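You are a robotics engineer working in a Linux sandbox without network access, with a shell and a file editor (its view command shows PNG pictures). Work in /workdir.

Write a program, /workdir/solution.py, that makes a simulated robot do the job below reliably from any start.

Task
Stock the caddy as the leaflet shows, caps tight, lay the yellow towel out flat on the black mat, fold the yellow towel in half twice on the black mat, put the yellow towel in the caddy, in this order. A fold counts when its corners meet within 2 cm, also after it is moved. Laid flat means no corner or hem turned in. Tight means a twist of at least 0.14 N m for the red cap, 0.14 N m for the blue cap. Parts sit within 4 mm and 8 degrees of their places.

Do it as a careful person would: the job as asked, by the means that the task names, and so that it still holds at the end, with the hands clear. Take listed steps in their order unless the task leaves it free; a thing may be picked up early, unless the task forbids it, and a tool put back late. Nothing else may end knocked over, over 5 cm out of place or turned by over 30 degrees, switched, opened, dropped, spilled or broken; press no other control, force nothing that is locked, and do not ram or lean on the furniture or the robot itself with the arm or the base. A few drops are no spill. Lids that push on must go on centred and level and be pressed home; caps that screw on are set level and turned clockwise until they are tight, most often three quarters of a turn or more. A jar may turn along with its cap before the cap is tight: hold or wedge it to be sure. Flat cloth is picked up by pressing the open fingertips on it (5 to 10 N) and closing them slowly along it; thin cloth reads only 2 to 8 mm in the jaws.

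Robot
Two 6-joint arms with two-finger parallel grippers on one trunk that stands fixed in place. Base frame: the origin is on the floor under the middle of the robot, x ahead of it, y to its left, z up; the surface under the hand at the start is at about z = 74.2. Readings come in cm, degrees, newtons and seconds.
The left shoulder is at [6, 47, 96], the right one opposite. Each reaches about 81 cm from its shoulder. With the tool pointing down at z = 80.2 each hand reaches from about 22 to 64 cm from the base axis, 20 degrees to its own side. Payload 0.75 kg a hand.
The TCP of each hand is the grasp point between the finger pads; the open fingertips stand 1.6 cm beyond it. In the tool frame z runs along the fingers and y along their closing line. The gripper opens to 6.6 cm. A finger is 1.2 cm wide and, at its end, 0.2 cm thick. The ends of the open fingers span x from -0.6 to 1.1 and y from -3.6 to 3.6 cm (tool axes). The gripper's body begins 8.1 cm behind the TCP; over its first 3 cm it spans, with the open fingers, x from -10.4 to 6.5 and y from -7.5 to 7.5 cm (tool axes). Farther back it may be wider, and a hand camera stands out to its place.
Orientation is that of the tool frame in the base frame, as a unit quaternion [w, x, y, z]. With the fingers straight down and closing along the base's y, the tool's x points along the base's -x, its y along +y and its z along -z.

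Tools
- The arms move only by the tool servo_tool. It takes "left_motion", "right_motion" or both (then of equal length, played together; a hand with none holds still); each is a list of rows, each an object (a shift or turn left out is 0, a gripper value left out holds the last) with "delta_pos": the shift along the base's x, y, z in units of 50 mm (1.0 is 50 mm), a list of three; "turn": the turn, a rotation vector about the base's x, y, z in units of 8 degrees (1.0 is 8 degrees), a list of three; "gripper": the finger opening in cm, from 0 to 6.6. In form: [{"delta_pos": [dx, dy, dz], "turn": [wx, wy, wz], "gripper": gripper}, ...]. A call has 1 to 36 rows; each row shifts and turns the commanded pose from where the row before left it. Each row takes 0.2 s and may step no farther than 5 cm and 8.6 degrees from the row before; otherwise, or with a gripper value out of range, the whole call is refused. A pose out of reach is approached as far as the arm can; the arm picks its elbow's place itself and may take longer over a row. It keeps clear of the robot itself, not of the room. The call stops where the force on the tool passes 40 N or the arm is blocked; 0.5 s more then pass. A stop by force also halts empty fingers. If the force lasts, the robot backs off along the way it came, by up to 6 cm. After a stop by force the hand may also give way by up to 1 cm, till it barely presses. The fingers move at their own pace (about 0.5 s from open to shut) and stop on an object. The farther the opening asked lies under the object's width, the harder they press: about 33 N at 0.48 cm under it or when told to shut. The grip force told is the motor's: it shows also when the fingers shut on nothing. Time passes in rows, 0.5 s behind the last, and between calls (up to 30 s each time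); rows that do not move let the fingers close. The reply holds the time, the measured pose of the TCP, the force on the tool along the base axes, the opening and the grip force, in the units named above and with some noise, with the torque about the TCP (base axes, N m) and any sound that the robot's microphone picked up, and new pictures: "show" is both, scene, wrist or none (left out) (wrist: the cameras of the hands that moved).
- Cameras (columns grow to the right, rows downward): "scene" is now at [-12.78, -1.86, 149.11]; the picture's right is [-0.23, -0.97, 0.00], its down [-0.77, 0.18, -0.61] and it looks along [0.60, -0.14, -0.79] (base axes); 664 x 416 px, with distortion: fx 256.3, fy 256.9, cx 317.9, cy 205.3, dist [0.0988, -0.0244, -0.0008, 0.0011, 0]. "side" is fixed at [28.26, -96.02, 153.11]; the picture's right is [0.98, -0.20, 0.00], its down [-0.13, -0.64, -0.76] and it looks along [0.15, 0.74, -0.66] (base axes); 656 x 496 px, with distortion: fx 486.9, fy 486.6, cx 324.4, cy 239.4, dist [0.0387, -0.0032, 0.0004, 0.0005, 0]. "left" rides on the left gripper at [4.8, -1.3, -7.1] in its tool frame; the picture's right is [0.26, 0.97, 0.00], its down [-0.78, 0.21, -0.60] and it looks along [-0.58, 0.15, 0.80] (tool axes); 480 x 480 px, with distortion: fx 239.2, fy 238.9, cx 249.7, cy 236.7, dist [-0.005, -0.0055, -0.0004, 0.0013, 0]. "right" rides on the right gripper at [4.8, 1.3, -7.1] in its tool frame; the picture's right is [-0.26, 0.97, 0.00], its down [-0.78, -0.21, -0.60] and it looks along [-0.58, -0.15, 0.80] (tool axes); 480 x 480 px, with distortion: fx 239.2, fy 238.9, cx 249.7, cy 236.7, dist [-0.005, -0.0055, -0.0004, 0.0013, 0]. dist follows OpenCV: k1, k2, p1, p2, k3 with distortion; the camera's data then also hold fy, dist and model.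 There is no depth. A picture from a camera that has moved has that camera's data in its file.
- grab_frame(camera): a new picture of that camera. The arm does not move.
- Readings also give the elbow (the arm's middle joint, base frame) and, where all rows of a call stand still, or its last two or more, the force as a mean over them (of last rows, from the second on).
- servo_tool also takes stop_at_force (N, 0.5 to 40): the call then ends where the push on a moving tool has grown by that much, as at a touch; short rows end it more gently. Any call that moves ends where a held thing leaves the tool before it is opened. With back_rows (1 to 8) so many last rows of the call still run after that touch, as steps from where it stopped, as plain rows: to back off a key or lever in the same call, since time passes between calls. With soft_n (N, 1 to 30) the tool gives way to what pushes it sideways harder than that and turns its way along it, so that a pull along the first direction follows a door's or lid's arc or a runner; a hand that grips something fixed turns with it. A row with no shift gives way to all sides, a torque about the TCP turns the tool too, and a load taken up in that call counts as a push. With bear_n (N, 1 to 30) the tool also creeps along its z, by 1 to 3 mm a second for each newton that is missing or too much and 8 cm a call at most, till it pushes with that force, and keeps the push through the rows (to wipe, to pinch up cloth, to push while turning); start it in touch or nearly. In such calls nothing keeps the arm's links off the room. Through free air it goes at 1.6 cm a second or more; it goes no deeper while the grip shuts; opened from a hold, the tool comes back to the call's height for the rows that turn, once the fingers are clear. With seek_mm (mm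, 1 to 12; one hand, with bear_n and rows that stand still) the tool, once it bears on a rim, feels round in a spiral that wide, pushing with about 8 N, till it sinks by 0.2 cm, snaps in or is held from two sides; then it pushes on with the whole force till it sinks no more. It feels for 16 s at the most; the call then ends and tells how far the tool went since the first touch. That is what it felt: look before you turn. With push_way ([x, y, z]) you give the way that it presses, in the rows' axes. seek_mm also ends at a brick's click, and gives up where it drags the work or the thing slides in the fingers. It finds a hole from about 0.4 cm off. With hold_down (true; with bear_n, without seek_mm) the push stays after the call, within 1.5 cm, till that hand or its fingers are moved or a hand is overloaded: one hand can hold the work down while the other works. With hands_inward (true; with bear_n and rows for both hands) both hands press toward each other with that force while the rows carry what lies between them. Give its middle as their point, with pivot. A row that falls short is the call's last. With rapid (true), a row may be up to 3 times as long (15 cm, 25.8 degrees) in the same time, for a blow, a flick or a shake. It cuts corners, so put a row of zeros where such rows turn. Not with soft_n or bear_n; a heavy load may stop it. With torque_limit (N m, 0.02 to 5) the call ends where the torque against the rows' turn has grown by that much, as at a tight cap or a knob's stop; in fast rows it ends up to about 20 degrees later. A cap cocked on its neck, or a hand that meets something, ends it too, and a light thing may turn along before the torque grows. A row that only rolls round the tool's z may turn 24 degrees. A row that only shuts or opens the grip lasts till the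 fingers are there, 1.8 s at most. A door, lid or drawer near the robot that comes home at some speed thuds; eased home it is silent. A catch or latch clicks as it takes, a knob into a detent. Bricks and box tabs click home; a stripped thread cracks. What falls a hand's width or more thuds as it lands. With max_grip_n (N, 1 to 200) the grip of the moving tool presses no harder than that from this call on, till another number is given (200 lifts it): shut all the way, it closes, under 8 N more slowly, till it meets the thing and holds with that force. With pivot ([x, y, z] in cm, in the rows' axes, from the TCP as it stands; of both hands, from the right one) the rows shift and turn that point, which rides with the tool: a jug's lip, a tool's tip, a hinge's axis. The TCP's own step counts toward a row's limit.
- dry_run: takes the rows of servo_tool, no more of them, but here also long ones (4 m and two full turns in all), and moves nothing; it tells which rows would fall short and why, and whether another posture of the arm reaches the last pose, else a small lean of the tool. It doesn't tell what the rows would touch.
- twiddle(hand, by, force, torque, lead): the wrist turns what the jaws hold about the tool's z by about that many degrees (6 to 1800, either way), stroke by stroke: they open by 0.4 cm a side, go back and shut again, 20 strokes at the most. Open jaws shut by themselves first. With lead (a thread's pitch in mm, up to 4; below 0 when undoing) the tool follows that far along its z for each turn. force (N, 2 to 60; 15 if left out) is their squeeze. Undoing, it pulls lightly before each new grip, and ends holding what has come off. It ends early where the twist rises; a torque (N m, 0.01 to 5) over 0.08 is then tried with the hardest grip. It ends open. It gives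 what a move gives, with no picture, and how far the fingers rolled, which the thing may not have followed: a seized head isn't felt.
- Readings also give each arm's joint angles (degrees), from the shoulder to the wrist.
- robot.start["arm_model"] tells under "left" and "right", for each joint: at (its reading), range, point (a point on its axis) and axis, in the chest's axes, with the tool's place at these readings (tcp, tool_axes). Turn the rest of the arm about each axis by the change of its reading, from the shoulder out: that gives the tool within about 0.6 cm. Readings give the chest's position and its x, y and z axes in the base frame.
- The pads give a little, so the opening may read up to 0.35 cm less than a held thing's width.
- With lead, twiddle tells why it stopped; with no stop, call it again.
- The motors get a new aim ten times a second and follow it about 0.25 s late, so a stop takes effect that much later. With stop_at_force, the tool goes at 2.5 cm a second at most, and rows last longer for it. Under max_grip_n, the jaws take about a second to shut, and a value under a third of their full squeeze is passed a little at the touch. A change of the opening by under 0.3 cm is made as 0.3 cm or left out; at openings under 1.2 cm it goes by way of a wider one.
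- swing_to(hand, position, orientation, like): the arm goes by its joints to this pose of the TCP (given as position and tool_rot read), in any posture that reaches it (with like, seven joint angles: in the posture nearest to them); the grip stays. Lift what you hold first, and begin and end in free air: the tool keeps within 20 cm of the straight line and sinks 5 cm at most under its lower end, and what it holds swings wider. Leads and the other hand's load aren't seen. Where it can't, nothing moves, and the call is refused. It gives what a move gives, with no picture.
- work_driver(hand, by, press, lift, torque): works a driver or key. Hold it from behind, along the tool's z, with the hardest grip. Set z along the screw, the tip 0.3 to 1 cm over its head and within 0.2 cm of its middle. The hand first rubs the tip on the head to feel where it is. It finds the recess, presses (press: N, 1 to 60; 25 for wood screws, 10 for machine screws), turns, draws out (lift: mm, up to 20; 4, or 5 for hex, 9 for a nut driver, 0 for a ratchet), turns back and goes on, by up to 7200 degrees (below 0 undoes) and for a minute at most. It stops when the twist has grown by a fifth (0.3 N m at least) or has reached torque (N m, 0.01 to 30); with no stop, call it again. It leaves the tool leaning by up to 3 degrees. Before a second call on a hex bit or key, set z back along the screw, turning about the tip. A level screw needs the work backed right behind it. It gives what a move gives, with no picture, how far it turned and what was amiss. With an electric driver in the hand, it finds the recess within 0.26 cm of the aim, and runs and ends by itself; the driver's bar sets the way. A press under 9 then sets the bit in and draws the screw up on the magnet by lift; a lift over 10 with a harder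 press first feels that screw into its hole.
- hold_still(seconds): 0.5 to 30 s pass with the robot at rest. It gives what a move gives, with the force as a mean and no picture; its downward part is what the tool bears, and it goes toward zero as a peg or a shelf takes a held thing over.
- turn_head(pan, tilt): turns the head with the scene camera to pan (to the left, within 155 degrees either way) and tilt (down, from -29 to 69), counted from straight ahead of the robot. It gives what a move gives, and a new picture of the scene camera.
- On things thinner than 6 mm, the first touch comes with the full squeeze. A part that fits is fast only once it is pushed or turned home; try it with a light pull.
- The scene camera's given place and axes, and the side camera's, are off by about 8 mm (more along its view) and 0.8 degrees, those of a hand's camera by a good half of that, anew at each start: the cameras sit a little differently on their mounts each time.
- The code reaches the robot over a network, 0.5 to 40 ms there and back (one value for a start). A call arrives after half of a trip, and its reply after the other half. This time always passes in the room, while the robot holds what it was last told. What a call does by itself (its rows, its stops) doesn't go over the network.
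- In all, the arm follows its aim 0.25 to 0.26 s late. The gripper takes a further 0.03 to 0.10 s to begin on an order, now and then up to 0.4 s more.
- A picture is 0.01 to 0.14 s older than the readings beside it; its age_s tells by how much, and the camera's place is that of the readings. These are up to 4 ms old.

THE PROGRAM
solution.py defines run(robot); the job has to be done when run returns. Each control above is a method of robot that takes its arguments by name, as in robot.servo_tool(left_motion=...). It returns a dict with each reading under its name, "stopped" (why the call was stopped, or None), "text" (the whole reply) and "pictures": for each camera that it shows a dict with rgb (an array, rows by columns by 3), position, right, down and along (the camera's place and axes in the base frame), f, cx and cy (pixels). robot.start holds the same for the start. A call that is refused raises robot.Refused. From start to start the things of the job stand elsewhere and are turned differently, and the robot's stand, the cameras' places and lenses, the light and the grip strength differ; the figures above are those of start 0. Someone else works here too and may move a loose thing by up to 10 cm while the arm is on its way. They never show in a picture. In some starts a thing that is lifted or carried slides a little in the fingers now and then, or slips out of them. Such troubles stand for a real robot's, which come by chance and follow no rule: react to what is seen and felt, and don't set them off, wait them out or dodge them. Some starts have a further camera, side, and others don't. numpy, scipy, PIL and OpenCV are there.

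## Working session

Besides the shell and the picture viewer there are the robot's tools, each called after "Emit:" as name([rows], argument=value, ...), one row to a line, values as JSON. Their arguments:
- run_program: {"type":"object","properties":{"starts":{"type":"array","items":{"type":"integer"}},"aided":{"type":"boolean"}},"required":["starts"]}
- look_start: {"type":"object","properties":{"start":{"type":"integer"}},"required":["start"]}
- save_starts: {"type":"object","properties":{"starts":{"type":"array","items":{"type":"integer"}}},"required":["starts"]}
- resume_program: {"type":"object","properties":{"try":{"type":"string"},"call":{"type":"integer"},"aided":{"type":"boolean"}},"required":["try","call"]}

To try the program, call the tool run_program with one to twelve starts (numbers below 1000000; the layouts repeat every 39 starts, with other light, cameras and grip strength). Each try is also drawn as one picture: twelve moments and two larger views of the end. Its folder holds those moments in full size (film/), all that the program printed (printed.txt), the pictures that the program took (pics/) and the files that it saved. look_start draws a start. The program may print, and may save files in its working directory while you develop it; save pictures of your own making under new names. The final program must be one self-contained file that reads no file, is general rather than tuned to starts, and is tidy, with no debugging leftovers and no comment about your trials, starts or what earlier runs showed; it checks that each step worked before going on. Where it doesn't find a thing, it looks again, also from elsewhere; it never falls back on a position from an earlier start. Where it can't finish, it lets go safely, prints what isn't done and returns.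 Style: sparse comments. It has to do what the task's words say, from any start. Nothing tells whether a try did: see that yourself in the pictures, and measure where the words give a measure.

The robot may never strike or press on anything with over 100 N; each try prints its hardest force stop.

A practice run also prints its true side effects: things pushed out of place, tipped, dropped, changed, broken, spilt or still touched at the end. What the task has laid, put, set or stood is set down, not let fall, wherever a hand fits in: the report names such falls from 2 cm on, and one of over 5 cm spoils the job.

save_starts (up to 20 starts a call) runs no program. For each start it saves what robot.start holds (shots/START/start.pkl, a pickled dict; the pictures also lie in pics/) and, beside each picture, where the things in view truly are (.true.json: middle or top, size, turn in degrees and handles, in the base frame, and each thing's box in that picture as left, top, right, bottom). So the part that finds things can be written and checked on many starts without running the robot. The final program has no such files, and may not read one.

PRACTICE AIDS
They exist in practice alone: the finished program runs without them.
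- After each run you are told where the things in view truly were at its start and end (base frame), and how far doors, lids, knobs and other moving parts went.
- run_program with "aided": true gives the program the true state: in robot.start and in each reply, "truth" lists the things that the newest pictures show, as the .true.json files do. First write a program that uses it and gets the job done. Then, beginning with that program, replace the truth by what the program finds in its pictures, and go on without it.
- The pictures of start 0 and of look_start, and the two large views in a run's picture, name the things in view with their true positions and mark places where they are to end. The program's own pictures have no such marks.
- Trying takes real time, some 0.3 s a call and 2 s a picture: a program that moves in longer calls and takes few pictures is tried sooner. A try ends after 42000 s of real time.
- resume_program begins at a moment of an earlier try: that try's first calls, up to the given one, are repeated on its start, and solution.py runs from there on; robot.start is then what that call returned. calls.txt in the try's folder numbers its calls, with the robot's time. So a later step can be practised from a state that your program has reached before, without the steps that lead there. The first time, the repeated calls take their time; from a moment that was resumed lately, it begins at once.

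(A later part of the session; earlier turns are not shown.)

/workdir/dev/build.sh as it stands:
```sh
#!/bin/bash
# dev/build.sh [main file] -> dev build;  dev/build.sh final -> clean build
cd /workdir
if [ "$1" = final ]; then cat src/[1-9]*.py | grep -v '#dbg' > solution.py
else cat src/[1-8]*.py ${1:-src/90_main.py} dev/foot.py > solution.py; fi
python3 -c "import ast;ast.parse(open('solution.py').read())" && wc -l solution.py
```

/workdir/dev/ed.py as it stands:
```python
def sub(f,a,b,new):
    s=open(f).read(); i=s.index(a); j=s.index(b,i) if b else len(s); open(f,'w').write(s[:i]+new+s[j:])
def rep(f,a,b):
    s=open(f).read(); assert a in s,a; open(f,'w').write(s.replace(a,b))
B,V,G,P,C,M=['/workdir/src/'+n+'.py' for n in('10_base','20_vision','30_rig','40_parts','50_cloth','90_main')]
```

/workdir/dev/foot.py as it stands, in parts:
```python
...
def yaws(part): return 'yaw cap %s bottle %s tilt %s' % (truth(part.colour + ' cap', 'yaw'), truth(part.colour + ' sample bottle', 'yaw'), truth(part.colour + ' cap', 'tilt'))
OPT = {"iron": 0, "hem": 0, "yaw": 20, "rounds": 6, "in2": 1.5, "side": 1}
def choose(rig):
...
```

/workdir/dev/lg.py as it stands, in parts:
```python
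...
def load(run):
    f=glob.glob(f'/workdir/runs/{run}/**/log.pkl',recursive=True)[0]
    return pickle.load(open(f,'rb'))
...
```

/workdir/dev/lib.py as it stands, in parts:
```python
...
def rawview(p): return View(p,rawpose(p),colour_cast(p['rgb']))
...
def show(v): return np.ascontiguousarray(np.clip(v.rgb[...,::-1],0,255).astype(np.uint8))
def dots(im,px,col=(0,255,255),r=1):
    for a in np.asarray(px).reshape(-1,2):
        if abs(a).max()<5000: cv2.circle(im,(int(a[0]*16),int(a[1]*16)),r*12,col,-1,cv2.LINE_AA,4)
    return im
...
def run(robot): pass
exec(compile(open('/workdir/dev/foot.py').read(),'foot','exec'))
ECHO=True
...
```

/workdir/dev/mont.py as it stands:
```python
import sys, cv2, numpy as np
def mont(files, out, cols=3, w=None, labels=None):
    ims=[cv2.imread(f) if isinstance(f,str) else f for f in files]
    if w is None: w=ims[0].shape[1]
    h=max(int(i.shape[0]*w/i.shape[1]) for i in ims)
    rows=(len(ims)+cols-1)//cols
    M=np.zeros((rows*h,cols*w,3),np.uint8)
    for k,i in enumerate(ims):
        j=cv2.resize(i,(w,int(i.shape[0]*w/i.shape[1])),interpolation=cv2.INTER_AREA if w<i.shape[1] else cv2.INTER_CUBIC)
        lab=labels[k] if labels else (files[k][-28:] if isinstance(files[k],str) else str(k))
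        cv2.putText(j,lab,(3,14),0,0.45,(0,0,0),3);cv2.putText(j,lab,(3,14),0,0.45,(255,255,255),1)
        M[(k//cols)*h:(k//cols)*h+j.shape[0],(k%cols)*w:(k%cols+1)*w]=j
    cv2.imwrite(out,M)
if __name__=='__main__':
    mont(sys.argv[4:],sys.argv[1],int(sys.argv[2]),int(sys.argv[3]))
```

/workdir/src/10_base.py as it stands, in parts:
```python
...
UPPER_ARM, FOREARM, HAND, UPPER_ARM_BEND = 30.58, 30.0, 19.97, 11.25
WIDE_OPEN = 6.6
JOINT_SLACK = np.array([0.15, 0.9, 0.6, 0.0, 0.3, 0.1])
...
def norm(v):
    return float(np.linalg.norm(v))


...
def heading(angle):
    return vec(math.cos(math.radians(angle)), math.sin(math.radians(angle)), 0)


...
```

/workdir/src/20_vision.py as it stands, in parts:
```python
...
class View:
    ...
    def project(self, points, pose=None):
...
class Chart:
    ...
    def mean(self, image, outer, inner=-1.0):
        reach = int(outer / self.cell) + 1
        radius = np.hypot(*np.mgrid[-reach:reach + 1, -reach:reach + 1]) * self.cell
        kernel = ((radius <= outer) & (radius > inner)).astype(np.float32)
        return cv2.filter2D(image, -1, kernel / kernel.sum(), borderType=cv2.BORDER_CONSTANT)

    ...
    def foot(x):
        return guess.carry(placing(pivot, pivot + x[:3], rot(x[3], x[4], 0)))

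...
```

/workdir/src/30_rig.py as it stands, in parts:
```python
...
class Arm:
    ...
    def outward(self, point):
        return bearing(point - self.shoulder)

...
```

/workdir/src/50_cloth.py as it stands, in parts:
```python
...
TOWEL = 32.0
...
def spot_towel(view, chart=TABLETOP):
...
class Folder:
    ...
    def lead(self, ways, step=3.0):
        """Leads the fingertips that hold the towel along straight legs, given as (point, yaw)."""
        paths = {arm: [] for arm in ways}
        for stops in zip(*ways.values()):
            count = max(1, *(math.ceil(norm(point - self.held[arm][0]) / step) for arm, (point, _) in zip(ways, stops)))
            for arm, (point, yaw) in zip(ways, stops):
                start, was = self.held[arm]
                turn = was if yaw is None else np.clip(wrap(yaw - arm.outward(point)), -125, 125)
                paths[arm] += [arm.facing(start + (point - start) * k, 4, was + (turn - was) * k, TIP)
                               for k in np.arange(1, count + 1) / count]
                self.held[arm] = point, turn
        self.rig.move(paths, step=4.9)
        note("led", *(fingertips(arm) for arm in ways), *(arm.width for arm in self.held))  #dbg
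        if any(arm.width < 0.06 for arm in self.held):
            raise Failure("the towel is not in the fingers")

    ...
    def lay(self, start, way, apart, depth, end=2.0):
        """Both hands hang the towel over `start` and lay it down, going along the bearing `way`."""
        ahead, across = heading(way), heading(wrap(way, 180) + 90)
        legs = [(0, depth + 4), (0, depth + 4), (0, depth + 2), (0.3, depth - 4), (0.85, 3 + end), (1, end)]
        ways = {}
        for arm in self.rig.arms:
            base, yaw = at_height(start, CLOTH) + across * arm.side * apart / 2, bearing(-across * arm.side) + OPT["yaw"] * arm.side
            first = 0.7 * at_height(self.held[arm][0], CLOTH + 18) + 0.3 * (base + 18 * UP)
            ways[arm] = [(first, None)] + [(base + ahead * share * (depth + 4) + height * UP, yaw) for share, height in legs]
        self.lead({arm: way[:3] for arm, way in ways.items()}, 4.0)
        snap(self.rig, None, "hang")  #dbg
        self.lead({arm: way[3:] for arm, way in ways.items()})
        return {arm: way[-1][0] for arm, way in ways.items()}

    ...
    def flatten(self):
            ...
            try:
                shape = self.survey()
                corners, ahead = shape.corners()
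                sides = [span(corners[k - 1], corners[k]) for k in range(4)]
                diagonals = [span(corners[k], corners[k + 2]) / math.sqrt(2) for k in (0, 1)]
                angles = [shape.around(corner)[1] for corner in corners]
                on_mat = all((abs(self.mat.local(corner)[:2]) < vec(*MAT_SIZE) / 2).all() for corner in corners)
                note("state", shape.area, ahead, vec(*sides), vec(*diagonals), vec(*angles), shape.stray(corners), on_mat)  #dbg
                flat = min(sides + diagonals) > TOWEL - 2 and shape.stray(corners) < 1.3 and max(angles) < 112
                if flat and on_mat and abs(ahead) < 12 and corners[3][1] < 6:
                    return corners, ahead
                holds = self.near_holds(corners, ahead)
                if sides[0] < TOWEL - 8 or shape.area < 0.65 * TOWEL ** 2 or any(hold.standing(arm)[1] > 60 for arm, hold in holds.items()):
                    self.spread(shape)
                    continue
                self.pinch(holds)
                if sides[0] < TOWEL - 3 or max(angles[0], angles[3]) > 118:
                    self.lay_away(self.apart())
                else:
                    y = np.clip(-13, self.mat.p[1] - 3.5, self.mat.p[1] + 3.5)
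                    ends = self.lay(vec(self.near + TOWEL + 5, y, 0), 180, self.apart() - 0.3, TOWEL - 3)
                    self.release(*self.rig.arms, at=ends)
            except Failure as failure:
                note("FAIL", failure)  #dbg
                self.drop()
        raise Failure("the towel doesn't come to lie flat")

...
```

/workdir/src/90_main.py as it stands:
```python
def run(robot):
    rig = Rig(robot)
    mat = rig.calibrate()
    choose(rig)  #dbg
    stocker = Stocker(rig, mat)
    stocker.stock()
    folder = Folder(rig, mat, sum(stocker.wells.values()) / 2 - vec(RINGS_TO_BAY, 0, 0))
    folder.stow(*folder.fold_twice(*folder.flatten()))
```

```bash
cd /workdir; python3 - <<'E'
exec(open('dev/ed.py').read())
rep(C,'''            count = max(1, *(math.ceil(norm(point - self.held[arm][0]) / step) for arm, (point, _) in zip(ways, stops)))
''','''            excess = sum(heading(arm.outward(point)) * max(norm(point - arm.shoulder) - FULL_REACH, 0)
                         for arm, (point, _) in zip(ways, stops))
            stops = [(point - excess, yaw) for point, yaw in stops]
            count = max(1, *(math.ceil(norm(point - self.held[arm][0]) / step) for arm, (point, _) in zip(ways, stops)))
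''')
rep(B,"WIDE_OPEN = 6.6","FULL_REACH, WIDE_OPEN = 79.0, 6.6")
rep(C,"legs = [(0, depth + 4), (0, depth + 4),","legs = [(0, depth + 6), (0, depth + 6),")
rep(C,"self.mat.p[1] - 3.5, self.mat.p[1] + 3.5","self.mat.p[1] - 3.5, self.mat.p[1] + 4")
rep(C,"self.near + TOWEL + 5, y","self.near + TOWEL + 4.7, y")
E
python3 dev/mock.py 49.5 -23 0;python3 dev/mock.py 44.5 -8 1 hem=1 yaw=0 side=-1
```

```text
1 @survey 536.06 open None top 78.3 own [[55.5,6.1,74.4],[66.9,26.6,74.4],[54.4,43.3,74.4],[46.9,24.4,74.4]]
1 state 536.06 -33.18 [21.27 22.34 32.66 12.43] [17.34 26.53] [125.70 114.01 106.99 105.82] 7.08 False
14 kite 41.29 [44.50 -8.75 74.40] 78.00 108.75
14 beside [49.75 -0.75 74.40] 2.60 88.99
14 beside [40.00 -0.25 74.40] 0.53 13.32
34 second [42.00 -12.50 74.40] 29.92 108.16 30.37
56 @survey 1070.12 open None top 74.4 own [[34.7,-18.9,74.4],[66.9,-19.1,74.4],[63.1,10.7,74.4],[34.6,12.9,74.4]]
56 state 1070.12 0.00 [31.75 32.75 32.10 30.25] [31.01 32.38] [108.16 107.58 130.38 101.73] 2.18 False
83 @survey 1053.06 open None top 76.4 own [[29.9,-34.9,74.4],[62.0,-34.6,74.4],[62.0,-3.3,74.4],[33.7,-4.7,74.4]]
83 state 1053.06 0.00 [30.03 32.50 31.00 31.52] [32.01 30.51] [106.41 105.82 114.01 137.98] 1.88 True
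108 @survey 1071.19 open None top 74.4 own [[66.9,-17.9,74.4],[34.5,-17.4,74.4],[34.9,13.9,74.4],[67.2,13.5,74.4]]
108 state 1071.19 0.00 [31.26 32.76 31.26 32.76] [32.04 32.00] [109.33 110.50 106.41 109.91] 0.72 False
135 @survey 1072.94 open None top 74.4 own [[62.1,-34.6,74.4],[29.8,-34.8,74.4],[30.0,-2.9,74.4],[62.1,-3.2,74.4]]
135 state 1072.94 0.00 [32.25 32.75 31.25 32.51] [32.13 32.25] [104.07 104.07 111.67 105.82] 0.49 True
161 @survey 508.88 open None top 76.7 own [[50.0,-34.7,74.4],[50.0,-35.0,74.4],[51.2,-3.2,74.4],[50.2,-3.2,74.4]]
161 half [31.75 14.26 32.27 15.00] 0.00
181 @survey 278.69 open None top 77.2 own [[50.0,-34.7,74.4],[50.2,-34.7,74.4],[43.5,-27.7,74.4],[49.2,-35.3,74.4]]
181 quarter [13.93 17.15 13.98 17.40] -7.72
201 @survey 185.94 open None top 78.7 own [[47.4,-67.9,74.4],[43.7,-64.4,74.4],[44.4,-64.6,74.4],[43.8,-63.3,74.4]]
clock 226.80000000003443
1 @survey 537.56 open None top 78.0 own [[57.3,6.8,74.4],[70.7,27.7,74.4],[55.1,43.0,74.4],[47.5,24.1,74.4]]
1 state 537.56 -37.18 [20.59 21.98 24.96 21.92] [18.31 25.68] [139.73 112.25 112.25 111.08] 2.82 False
14 kite 41.11 [40.50 -8.50 74.40] 85.83 94.71
14 beside [42.25 1.00 74.40] 1.51 45.05
14 beside [34.00 -1.25 74.40] 0.78 19.42
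34 second [30.25 -7.00 74.40] 11.03 112.25 30.48
56 @survey 1074.62 open None top 74.4 own [[29.4,-18.7,74.4],[61.8,-19.0,74.4],[61.8,13.0,74.4],[29.5,12.8,74.4]]
56 state 1074.62 0.00 [31.75 32.50 32.25 32.50] [32.25 32.25] [102.90 108.75 109.91 104.07] 0.71 True
81 @survey 1063.31 open None top 74.4 own [[24.9,-27.4,74.4],[56.9,-27.1,74.4],[57.3,4.3,74.4],[24.8,4.4,74.4]]
81 state 1063.31 0.00 [31.75 32.25 31.26 33.25] [32.26 32.00] [103.48 108.16 106.99 101.73] 0.73 True
107 @survey 523.62 open None top 76.7 own [[46.1,-27.5,74.4],[45.2,-27.3,74.4],[45.3,4.2,74.4],[46.2,4.3,74.4]]
107 half [31.50 15.50 31.25 15.50] 0.00
127 @survey 264.81 open None top 77.6 own [[46.3,-27.1,74.4],[45.2,-27.3,74.4],[38.1,-24.9,74.4],[37.9,-25.0,74.4]]
127 quarter [16.02 16.00 13.83 16.90] -1.51
147 @survey 201.00 open None top 79.1 own [[39.9,-48.8,74.4],[37.2,-52.8,74.5],[39.4,-55.5,74.4],[41.2,-52.5,74.4]]
clock 173.0000000000222
```

View /workdir/v/mock.png

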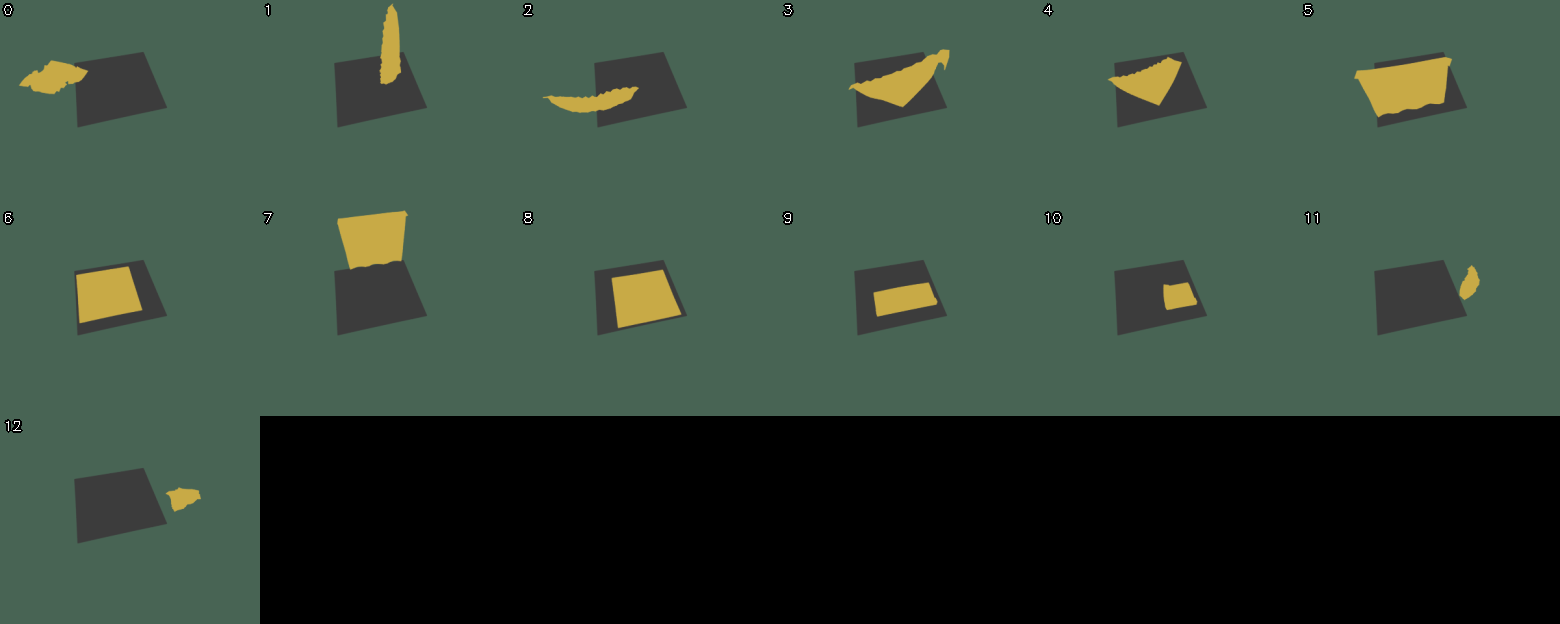

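```bash
cd /workdir; cat > dev/t20.py <<'E'
exec(open('/workdir/dev/lib.py').read())
ims=[]
for s in (0,1,10,11,21,23,32,33,4,6,7,19):
    for f in (sorted(glob.glob(f'runs/005_start{s}/pics/*_scene.png'))[1], sorted(glob.glob(f'runs/005_start{s}/pics/*_scene.png'))[-1 if s==19 else -2]):
        p=json.load(open(f[:-3]+'json')); p=p.get('camera',p); p['rgb']=cv2.imread(f)[...,::-1].copy()
        try: v=rawview(p)
        except Exception as e: print(p.keys()); raise
        sh=spot_towel(v); im=cv2.resize(show(v),None,fx=3,fy=3,interpolation=cv2.INTER_CUBIC); px=v.project(sh.rim)*3+1; dots(im,px,(255,0,255))
        c=px.mean(0).astype(int); ims.append(im[max(c[1]-130,0):c[1]+130,max(c[0]-170,0):c[0]+170])
mont(ims,'v/a.png',6,260)
E
python3 dev/t20.py
```

```text
(no output)
```

View /workdir/v/a.png

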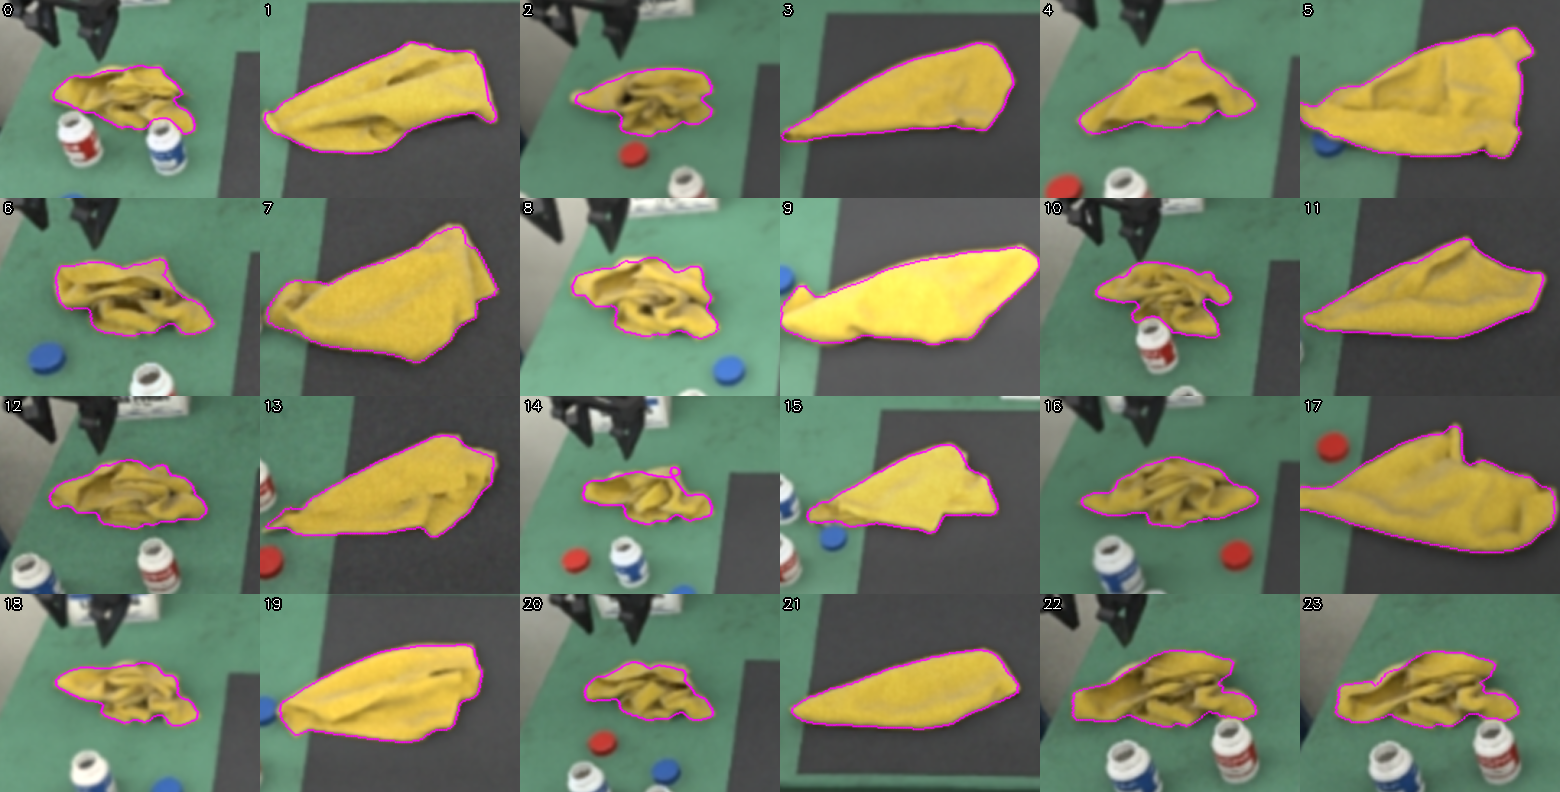

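```bash
cd /workdir; python3 - <<'E'
exec(open('dev/ed.py').read())
rep(C,"flat = min(sides + diagonals) > TOWEL - 2 and","flat = min(sides + diagonals) > max(TOWEL - 4, max(sides + diagonals) - 2.5) and")
rep(C,"max(angles) < 112","max(angles) < 120")
rep(C,"if sides[0] < TOWEL - 3 or max(angles[0], angles[3]) > 118","if sides[0] < TOWEL - 4 or max(angles[0], angles[3]) > 122")
rep('/workdir/dev/foot.py','"rounds": 6','"rounds": 5')
E
dev/build.sh
```

```text
1288 solution.py
```

Emit:
run_program(starts=[0,1,2,3,4,5,6,7,8,9,10,11], aided=true)

```text
start 0: the program ran to its end; ended at 648 s after 450 calls; force stops 2, the hardest at 45 N; side effects: none; picture: runs/010_start0/film.png
truly, at the start (base frame, cm): red sample bottle middle [42.7, 34.9, 78.3], turned 135.0 degrees; blue sample bottle middle [41.1, 21.8, 78.3], turned -28.0 degrees; red cap middle [26.6, 22.5, 74.8], turned 170.0 degrees; blue cap middle [32.8, 34.2, 74.8], turned -126.0 degrees; yellow towel middle [53.1, 29.8, 76.1], its own corners [[47.7, 30.5, 74.1], [47.2, 19.0, 74.1], [52.9, 20.0, 75.8], [55.8, 44.0, 74.1]], 20% lying open; black mat top [44.5, -8.0, 74.2], turned -90.0 degrees; caddy top [38.0, -44.5, 74.4], turned -90.0 degrees
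truly, at the end (base frame, cm): red sample bottle middle [52.7, -38.5, 78.7], turned 3.0 degrees; blue sample bottle middle [52.6, -50.2, 78.7], turned -179.0 degrees; red cap middle [52.7, -38.5, 82.8], turned 19.0 degrees; blue cap middle [52.6, -50.2, 82.9], turned 154.0 degrees; yellow towel middle [46.3, -2.2, 74.6], its own corners [[59.7, -17.3, 75.8], [61.1, 10.9, 75.8], [30.9, 14.1, 74.5], [31.8, -17.2, 76.6]], 85% lying open; black mat top [44.5, -8.0, 74.2], turned -90.0 degrees; caddy top [38.1, -44.4, 74.4], turned -90.0 degrees; caddy middle [41.6, -44.4, 75.8], turned -90.0 degrees; leaflet middle [79.6, -45.3, 87.3], turned -91.0 degrees; lab forms box middle [84.0, 37.0, 78.5], turned -82.0 degrees
ot))
    ~~~~^^^^^^^^^^^^^
  File "solution.py", line 1235, in run
    folder.stow(*folder.fold_twice(*folder.flatten()))
                                    ~~~~~~~~~~~~~~^^
  File "solution.py", line 1182, in flatten
    raise Failure("the towel doesn't come to lie flat")
<run_path>.Failure: the towel doesn't come to lie flat

start 1: the program ran to its end; ended at 468 s after 358 calls; force stops 0; side effects: none; picture: runs/010_start1/film.png
truly, at the start (base frame, cm): red sample bottle middle [34.6, 20.8, 78.3], turned -137.0 degrees; blue sample bottle middle [31.3, 43.7, 78.3], turned -67.0 degrees; red cap middle [44.1, 31.8, 74.8], turned 56.0 degrees; blue cap middle [25.3, 23.1, 74.8], turned -23.0 degrees; yellow towel middle [54.9, 31.3, 76.2], its own corners [[48.4, 29.7, 74.1], [53.6, 20.4, 74.1], [58.3, 21.4, 74.1], [57.2, 45.8, 74.6]], 23% lying open; black mat top [44.5, -8.0, 74.2], turned -90.0 degrees; caddy top [38.0, -44.5, 74.4], turned -90.0 degrees
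truly, at the end (base frame, cm): red sample bottle middle [52.7, -38.7, 78.7], turned 127.0 degrees; blue sample bottle middle [52.7, -50.4, 78.7], turned 144.0 degrees; red cap middle [52.7, -38.7, 82.8], turned -120.0 degrees; blue cap middle [52.7, -50.4, 82.8], turned 174.0 degrees; yellow towel middle [40.8, -11.4, 74.7], its own corners [[56.8, -26.9, 74.5], [26.3, -26.5, 74.6], [26.6, 3.7, 74.3], [51.1, 0.8, 75.6]], 82% lying open; black mat top [44.5, -8.0, 74.2], turned -90.0 degrees; caddy top [38.2, -44.5, 74.4], turned -90.0 degrees; caddy middle [41.7, -44.5, 75.8], turned -90.0 degrees
ot))
    ~~~~^^^^^^^^^^^^^
  File "solution.py", line 1235, in run
    folder.stow(*folder.fold_twice(*folder.flatten()))
                                    ~~~~~~~~~~~~~~^^
  File "solution.py", line 1182, in flatten
    raise Failure("the towel doesn't come to lie flat")
<run_path>.Failure: the towel doesn't come to lie flat

start 2: the program ran to its end; ended at 566 s after 415 calls; force stops 0; side effects: none; picture: runs/010_start2/film.png
truly, at the start (base frame, cm): red sample bottle middle [35.7, 6.2, 78.4], turned -46.0 degrees; blue sample bottle middle [30.8, 28.3, 78.3], turned 47.0 degrees; red cap middle [38.0, 15.9, 74.8], turned 95.0 degrees; blue cap middle [29.0, 15.9, 74.8], turned -155.0 degrees; yellow towel middle [56.4, 17.7, 76.0], its own corners [[50.1, 17.0, 74.1], [53.8, 6.1, 74.1], [60.0, 9.1, 74.9], [57.8, 31.3, 74.1]], 22% lying open; black mat top [44.5, -18.0, 74.2], turned -90.0 degrees; caddy top [38.0, -54.5, 74.4], turned -90.0 degrees
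truly, at the end (base frame, cm): red sample bottle middle [52.7, -48.8, 78.7], turned 169.0 degrees; blue sample bottle middle [52.7, -60.4, 78.7], turned -84.0 degrees; red cap middle [52.7, -48.8, 82.6], turned 53.0 degrees; blue cap middle [52.7, -60.4, 82.8], turned 91.0 degrees; yellow towel middle [41.2, -14.8, 74.5], its own corners [[58.4, 0.0, 74.3], [26.4, 0.8, 74.3], [24.5, -27.1, 74.9], [55.6, -23.2, 74.5]], 84% lying open; black mat top [44.5, -18.0, 74.2], turned -90.0 degrees; caddy top [38.2, -54.5, 74.4], turned -90.0 degrees; caddy middle [41.7, -54.5, 75.8], turned -90.0 degrees
ot))
    ~~~~^^^^^^^^^^^^^
  File "solution.py", line 1235, in run
    folder.stow(*folder.fold_twice(*folder.flatten()))
                                    ~~~~~~~~~~~~~~^^
  File "solution.py", line 1182, in flatten
    raise Failure("the towel doesn't come to lie flat")
<run_path>.Failure: the towel doesn't come to lie flat

start 3: the program ran to its end; ended at 688 s after 480 calls; force stops 1, the hardest at 40 N; side effects: none; picture: runs/010_start3/film.png
truly, at the start (base frame, cm): red sample bottle middle [33.5, 22.6, 78.3], turned 60.0 degrees; blue sample bottle middle [42.2, 11.7, 78.3], turned 65.0 degrees; red cap middle [25.9, 15.7, 74.8], turned -158.0 degrees; blue cap middle [40.7, 34.8, 74.8], turned -97.0 degrees; yellow towel middle [56.2, 18.2, 75.9], its own corners [[49.7, 17.5, 74.1], [51.1, 6.1, 74.1], [60.5, 9.9, 75.0], [56.0, 30.6, 74.2]], 23% lying open; black mat top [44.5, -18.0, 74.2], turned -90.0 degrees; caddy top [38.0, -54.5, 74.4], turned -90.0 degrees
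truly, at the end (base frame, cm): red sample bottle middle [52.6, -48.5, 78.7], turned -104.0 degrees; blue sample bottle middle [52.6, -60.2, 78.7], turned 30.0 degrees; red cap middle [52.6, -48.5, 82.8], turned 46.0 degrees; blue cap middle [52.6, -60.2, 82.5], turned -171.0 degrees; yellow towel middle [47.2, -4.0, 74.5], its own corners [[32.7, -21.0, 74.3], [61.1, -17.5, 76.2], [58.2, 12.4, 74.9], [32.2, 11.2, 74.9]], 83% lying open; black mat top [44.5, -18.0, 74.2], turned -90.0 degrees; caddy top [38.1, -54.4, 74.4], turned -90.0 degrees; lab forms box middle [84.0, 27.0, 78.5], turned -82.0 degrees; caddy middle [41.6, -54.5, 75.8], turned -90.0 degrees; leaflet middle [80.2, -54.6, 87.3], turned -96.0 degrees
ot))
    ~~~~^^^^^^^^^^^^^
  File "solution.py", line 1235, in run
    folder.stow(*folder.fold_twice(*folder.flatten()))
                                    ~~~~~~~~~~~~~~^^
  File "solution.py", line 1182, in flatten
    raise Failure("the towel doesn't come to lie flat")
<run_path>.Failure: the towel doesn't come to lie flat

start 4: the program ran to its end; ended at 327 s after 241 calls; force stops 0; side effects: none; picture: runs/010_start4/film.png
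truly, at the start (base frame, cm): red sample bottle middle [33.3, 25.0, 78.3], turned 37.0 degrees; blue sample bottle middle [41.6, 32.3, 78.3], turned -90.0 degrees; red cap middle [46.0, 18.0, 74.8], turned -131.0 degrees; blue cap middle [33.6, 36.6, 74.8], turned -18.0 degrees; yellow towel middle [57.4, 28.3, 76.0], its own corners [[51.9, 26.6, 74.1], [56.5, 15.9, 74.7], [59.7, 19.6, 74.9], [55.7, 43.0, 75.0]], 19% lying open; black mat top [44.5, -8.0, 74.2], turned -90.0 degrees; caddy top [38.0, -44.5, 74.4], turned -90.0 degrees
truly, at the end (base frame, cm): red sample bottle middle [50.5, -37.7, 78.7], turned -113.0 degrees; blue sample bottle middle [50.2, -49.2, 78.7], turned 130.0 degrees; red cap middle [50.5, -37.7, 82.7], turned -125.0 degrees; blue cap middle [50.2, -49.2, 82.5], turned -149.0 degrees; yellow towel middle [57.4, 28.3, 76.0], its own corners [[51.9, 26.6, 74.1], [56.5, 15.9, 74.7], [59.7, 19.6, 74.9], [55.7, 43.0, 75.0]], 19% lying open; black mat top [44.5, -8.0, 74.2], turned -90.0 degrees; caddy top [35.9, -43.0, 74.4], turned -92.0 degrees; caddy middle [39.4, -43.1, 75.8], turned -92.0 degrees
 self.tighten(arm, part, held)
  File "solution.py", line 865, in tighten
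    held, torque = self.regrip(arm, part, held), 0
                   ~~~~~~~~~~~^^^^^^^^^^^^^^^^^
  File "solution.py", line 856, in regrip
    raise Failure(f"the {part.name} is not in the fingers")
<run_path>.Failure: the blue cap is not in the fingers

start 5: the program ran to its end; ended at 609 s after 426 calls; force stops 0; side effects: none; picture: runs/010_start5/film.png
truly, at the start (base frame, cm): red sample bottle middle [30.6, 12.4, 78.3], turned 79.0 degrees; blue sample bottle middle [36.7, 20.4, 78.3], turned -44.0 degrees; red cap middle [39.5, 11.3, 74.8], turned -114.0 degrees; blue cap middle [38.3, 32.0, 74.8], turned -3.0 degrees; yellow towel middle [58.5, 22.6, 76.0], its own corners [[52.6, 23.1, 74.1], [54.1, 11.5, 74.1], [55.0, 14.3, 77.4], [60.0, 36.5, 74.1]], 21% lying open; black mat top [44.5, -18.0, 74.2], turned -90.0 degrees; caddy top [38.0, -54.5, 74.4], turned -90.0 degrees; caddy middle [41.5, -54.5, 75.8], turned -90.0 degrees
truly, at the end (base frame, cm): red sample bottle middle [52.7, -48.8, 78.7], turned -39.0 degrees; blue sample bottle middle [52.6, -60.4, 78.7], turned 56.0 degrees; red cap middle [52.7, -48.8, 82.6], turned -105.0 degrees; blue cap middle [52.6, -60.4, 82.7], turned -134.0 degrees; yellow towel middle [48.3, -3.3, 74.9], its own corners [[57.8, -16.8, 75.6], [59.6, 9.8, 76.3], [31.9, 10.8, 74.1], [38.5, -20.9, 74.3]], 69% lying open; black mat top [44.5, -18.0, 74.2], turned -90.0 degrees; caddy top [38.2, -54.6, 74.4], turned -90.0 degrees; lab forms box middle [84.0, 27.0, 78.5], turned -82.0 degrees; leaflet middle [77.4, -49.5, 87.3], turned -97.0 degrees; caddy middle [41.7, -54.6, 75.8], turned -90.0 degrees
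ot))
    ~~~~^^^^^^^^^^^^^
  File "solution.py", line 1235, in run
    folder.stow(*folder.fold_twice(*folder.flatten()))
                                    ~~~~~~~~~~~~~~^^
  File "solution.py", line 1182, in flatten
    raise Failure("the towel doesn't come to lie flat")
<run_path>.Failure: the towel doesn't come to lie flat

start 6: the program ran to its end; ended at 293 s after 226 calls; force stops 0; side effects: none; picture: runs/010_start6/film.png
truly, at the start (base frame, cm): red sample bottle middle [29.8, 21.8, 78.3], turned 11.0 degrees; blue sample bottle middle [39.7, 29.8, 78.3], turned -56.0 degrees; red cap middle [31.0, 34.3, 74.8], turned -59.0 degrees; blue cap middle [40.0, 20.2, 74.8], turned -78.0 degrees; yellow towel middle [59.3, 28.3, 76.1], its own corners [[53.6, 28.9, 74.1], [55.2, 17.6, 74.1], [57.2, 19.9, 75.5], [63.5, 42.7, 74.1]], 19% lying open; black mat top [44.5, -8.0, 74.2], turned -90.0 degrees; caddy top [38.0, -44.5, 74.4], turned -90.0 degrees
truly, at the end (base frame, cm): red sample bottle middle [51.4, -39.6, 78.7], turned -140.0 degrees; blue sample bottle middle [50.8, -51.3, 78.7], turned 169.0 degrees; red cap middle [51.4, -39.6, 82.8], turned 79.0 degrees; blue cap middle [50.8, -51.3, 82.8], turned 97.0 degrees; yellow towel middle [59.3, 28.3, 76.1], its own corners [[53.6, 28.9, 74.1], [55.2, 17.6, 74.1], [57.2, 19.9, 75.5], [63.5, 42.7, 74.1]], 19% lying open; black mat top [44.5, -8.0, 74.2], turned -90.0 degrees; caddy top [36.5, -44.8, 74.4], turned -93.0 degrees; caddy middle [40.0, -44.9, 75.8], turned -93.0 degrees
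 self.tighten(arm, part, held)
  File "solution.py", line 865, in tighten
    held, torque = self.regrip(arm, part, held), 0
                   ~~~~~~~~~~~^^^^^^^^^^^^^^^^^
  File "solution.py", line 856, in regrip
    raise Failure(f"the {part.name} is not in the fingers")
<run_path>.Failure: the blue cap is not in the fingers

start 7: the program ran to its end; ended at 680 s after 475 calls; force stops 0; side effects: none; picture: runs/010_start7/film.png
truly, at the start (base frame, cm): red sample bottle middle [34.0, 21.8, 78.3], turned -52.0 degrees; blue sample bottle middle [38.0, 33.0, 78.3], turned 41.0 degrees; red cap middle [49.2, 35.0, 74.8], turned 146.0 degrees; blue cap middle [43.6, 23.7, 74.8], turned -166.0 degrees; yellow towel middle [60.9, 28.4, 76.2], its own corners [[54.8, 28.2, 74.1], [56.4, 17.8, 74.1], [58.9, 20.5, 75.8], [63.0, 41.9, 74.1]], 19% lying open; black mat top [49.5, -8.0, 74.2], turned -90.0 degrees; caddy top [43.0, -44.5, 74.4], turned -90.0 degrees
truly, at the end (base frame, cm): red sample bottle middle [57.7, -38.7, 78.7], turned 133.0 degrees; blue sample bottle middle [57.7, -50.4, 78.7], turned -148.0 degrees; red cap middle [57.7, -38.7, 82.8], turned -68.0 degrees; blue cap middle [57.7, -50.4, 82.8], turned 31.0 degrees; yellow towel middle [51.8, -1.0, 74.7], its own corners [[36.1, -15.5, 74.3], [62.6, -14.8, 75.6], [62.0, 6.5, 76.7], [36.0, 7.9, 75.6]], 71% lying open; black mat top [49.5, -8.0, 74.2], turned -90.0 degrees; caddy top [43.1, -44.5, 74.4], turned -90.0 degrees; leaflet middle [86.3, -26.8, 87.3], turned -87.0 degrees; caddy middle [46.6, -44.5, 75.8], turned -90.0 degrees; lab forms box middle [89.0, 37.0, 78.5], turned -82.0 degrees
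ot))
    ~~~~^^^^^^^^^^^^^
  File "solution.py", line 1235, in run
    folder.stow(*folder.fold_twice(*folder.flatten()))
                                    ~~~~~~~~~~~~~~^^
  File "solution.py", line 1182, in flatten
    raise Failure("the towel doesn't come to lie flat")
<run_path>.Failure: the towel doesn't come to lie flat

start 8: the program ran to its end; ended at 557 s after 406 calls; force stops 0; side effects: none; picture: runs/010_start8/film.png
truly, at the start (base frame, cm): red sample bottle middle [36.5, 0.7, 78.4], turned 18.0 degrees; blue sample bottle middle [35.2, 7.9, 78.3], turned 170.0 degrees; red cap middle [38.9, 21.9, 74.8], turned -73.0 degrees; blue cap middle [28.2, 10.4, 74.8], turned 176.0 degrees; yellow towel middle [52.5, 14.6, 76.3], its own corners [[46.6, 14.2, 74.1], [47.8, 3.9, 74.1], [52.8, 5.5, 76.4], [52.8, 26.1, 76.3]], 17% lying open; black mat top [44.5, -23.0, 74.2], turned -90.0 degrees; caddy top [38.0, -59.5, 74.4], turned -90.0 degrees; caddy middle [41.5, -59.5, 75.8], turned -90.0 degrees
truly, at the end (base frame, cm): red sample bottle middle [52.7, -53.7, 78.7], turned -127.0 degrees; blue sample bottle middle [52.7, -65.3, 78.7], turned 55.0 degrees; red cap middle [52.7, -53.7, 82.8], turned 48.0 degrees; blue cap middle [52.7, -65.3, 82.9], turned 86.0 degrees; yellow towel middle [47.2, -1.6, 74.5], its own corners [[34.5, 15.6, 74.7], [31.4, -14.8, 75.3], [55.7, -18.1, 75.5], [54.5, 12.7, 75.3]], 78% lying open; black mat top [44.5, -23.0, 74.2], turned -90.0 degrees; caddy top [38.2, -59.5, 74.4], turned -90.0 degrees
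ot))
    ~~~~^^^^^^^^^^^^^
  File "solution.py", line 1235, in run
    folder.stow(*folder.fold_twice(*folder.flatten()))
                                    ~~~~~~~~~~~~~~^^
  File "solution.py", line 1182, in flatten
    raise Failure("the towel doesn't come to lie flat")
<run_path>.Failure: the towel doesn't come to lie flat

start 9: the program ran to its end; ended at 501 s after 369 calls; force stops 1, the hardest at 40 N; side effects: none; picture: runs/010_start9/film.png
truly, at the start (base frame, cm): red sample bottle middle [31.4, 10.2, 78.3], turned -56.0 degrees; blue sample bottle middle [40.1, 16.4, 78.3], turned 40.0 degrees; red cap middle [44.0, 3.6, 74.8], turned 65.0 degrees; blue cap middle [33.0, 25.2, 74.8], turned 99.0 degrees; yellow towel middle [57.4, 14.1, 76.0], its own corners [[52.2, 10.6, 74.1], [59.9, 2.1, 74.1], [60.4, 5.7, 76.0], [53.8, 27.7, 74.1]], 20% lying open; black mat top [44.5, -23.0, 74.2], turned -90.0 degrees; caddy top [38.0, -59.5, 74.4], turned -90.0 degrees
truly, at the end (base frame, cm): red sample bottle middle [52.7, -53.8, 78.7], turned -177.0 degrees; blue sample bottle middle [52.6, -65.4, 78.7], turned -127.0 degrees; red cap middle [52.7, -53.8, 82.8], turned -59.0 degrees; blue cap middle [52.6, -65.4, 82.8], turned -136.0 degrees; yellow towel middle [44.8, -1.9, 74.5], its own corners [[35.1, -19.3, 74.3], [57.0, -15.4, 78.3], [52.9, 12.1, 74.2], [29.2, 10.0, 75.3]], 78% lying open; black mat top [44.5, -23.0, 74.2], turned -90.0 degrees; caddy top [38.2, -59.6, 74.4], turned -90.0 degrees; caddy middle [41.7, -59.6, 75.8], turned -90.0 degrees
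ot))
    ~~~~^^^^^^^^^^^^^
  File "solution.py", line 1235, in run
    folder.stow(*folder.fold_twice(*folder.flatten()))
                                    ~~~~~~~~~~~~~~^^
  File "solution.py", line 1182, in flatten
    raise Failure("the towel doesn't come to lie flat")
<run_path>.Failure: the towel doesn't come to lie flat

start 10: the program ran to its end; ended at 514 s after 385 calls; force stops 0; side effects: none; picture: runs/010_start10/film.png
truly, at the start (base frame, cm): red sample bottle middle [35.8, 30.6, 78.3], turned -122.0 degrees; blue sample bottle middle [26.2, 40.3, 78.3], turned 93.0 degrees; red cap middle [39.5, 40.9, 74.8], turned 38.0 degrees; blue cap middle [34.9, 22.8, 74.8], turned 152.0 degrees; yellow towel middle [56.1, 29.8, 76.0], its own corners [[50.7, 27.7, 74.1], [54.9, 18.0, 74.1], [56.7, 20.4, 75.0], [50.5, 41.0, 74.1]], 20% lying open; black mat top [44.5, -8.0, 74.2], turned -90.0 degrees; caddy top [38.0, -44.5, 74.4], turned -90.0 degrees
truly, at the end (base frame, cm): red sample bottle middle [52.7, -38.7, 78.7], turned 128.0 degrees; blue sample bottle middle [52.7, -50.3, 78.7], turned -71.0 degrees; red cap middle [52.7, -38.7, 82.8], turned -138.0 degrees; blue cap middle [52.7, -50.3, 82.9], turned 39.0 degrees; yellow towel middle [41.0, -11.3, 74.4], its own corners [[56.8, 5.1, 74.9], [25.1, 4.2, 74.3], [27.1, -27.6, 74.6], [57.3, -27.0, 74.9]], 97% lying open; black mat top [44.5, -8.0, 74.2], turned -90.0 degrees; caddy top [38.1, -44.5, 74.4], turned -90.0 degrees; caddy middle [41.6, -44.5, 75.8], turned -90.0 degrees; leaflet middle [78.8, -42.5, 87.3], turned -94.0 degrees; lab forms box middle [84.0, 37.0, 78.5], turned -82.0 degrees
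ot))
    ~~~~^^^^^^^^^^^^^
  File "solution.py", line 1235, in run
    folder.stow(*folder.fold_twice(*folder.flatten()))
                                    ~~~~~~~~~~~~~~^^
  File "solution.py", line 1182, in flatten
    raise Failure("the towel doesn't come to lie flat")
<run_path>.Failure: the towel doesn't come to lie flat

start 11: the program ran to its end; ended at 658 s after 455 calls; force stops 0; side effects: none; picture: runs/010_start11/film.png
truly, at the start (base frame, cm): red sample bottle middle [37.0, 22.2, 78.3], turned -34.0 degrees; blue sample bottle middle [28.6, 25.9, 78.3], turned 66.0 degrees; red cap middle [31.3, 40.2, 74.8], turned -141.0 degrees; blue cap middle [45.2, 37.9, 74.8], turned 4.0 degrees; yellow towel middle [55.2, 29.2, 76.2], its own corners [[49.3, 27.6, 74.1], [51.4, 17.5, 74.1], [54.0, 20.1, 75.7], [60.0, 37.9, 74.6]], 18% lying open; black mat top [44.5, -8.0, 74.2], turned -90.0 degrees; caddy top [38.0, -44.5, 74.4], turned -90.0 degrees
truly, at the end (base frame, cm): red sample bottle middle [52.6, -38.7, 78.7], turned 157.0 degrees; blue sample bottle middle [52.6, -50.3, 78.7], turned -94.0 degrees; red cap middle [52.6, -38.7, 82.9], turned 138.0 degrees; blue cap middle [52.6, -50.3, 82.9], turned -88.0 degrees; yellow towel middle [46.2, -2.9, 74.7], its own corners [[28.3, 11.3, 74.3], [60.1, 12.4, 74.6], [60.4, -18.4, 74.3], [37.7, -13.9, 74.3]], 76% lying open; black mat top [44.5, -8.0, 74.2], turned -90.0 degrees; caddy top [38.1, -44.5, 74.4], turned -90.0 degrees; leaflet middle [79.3, -40.7, 87.3], turned -96.0 degrees; caddy middle [41.6, -44.5, 75.8], turned -90.0 degrees; lab forms box middle [84.0, 37.0, 78.5], turned -82.0 degrees
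ot))
    ~~~~^^^^^^^^^^^^^
  File "solution.py", line 1235, in run
    folder.stow(*folder.fold_twice(*folder.flatten()))
                                    ~~~~~~~~~~~~~~^^
  File "solution.py", line 1182, in flatten
    raise Failure("the towel doesn't come to lie flat")
<run_path>.Failure: the towel doesn't come to lie flat
```

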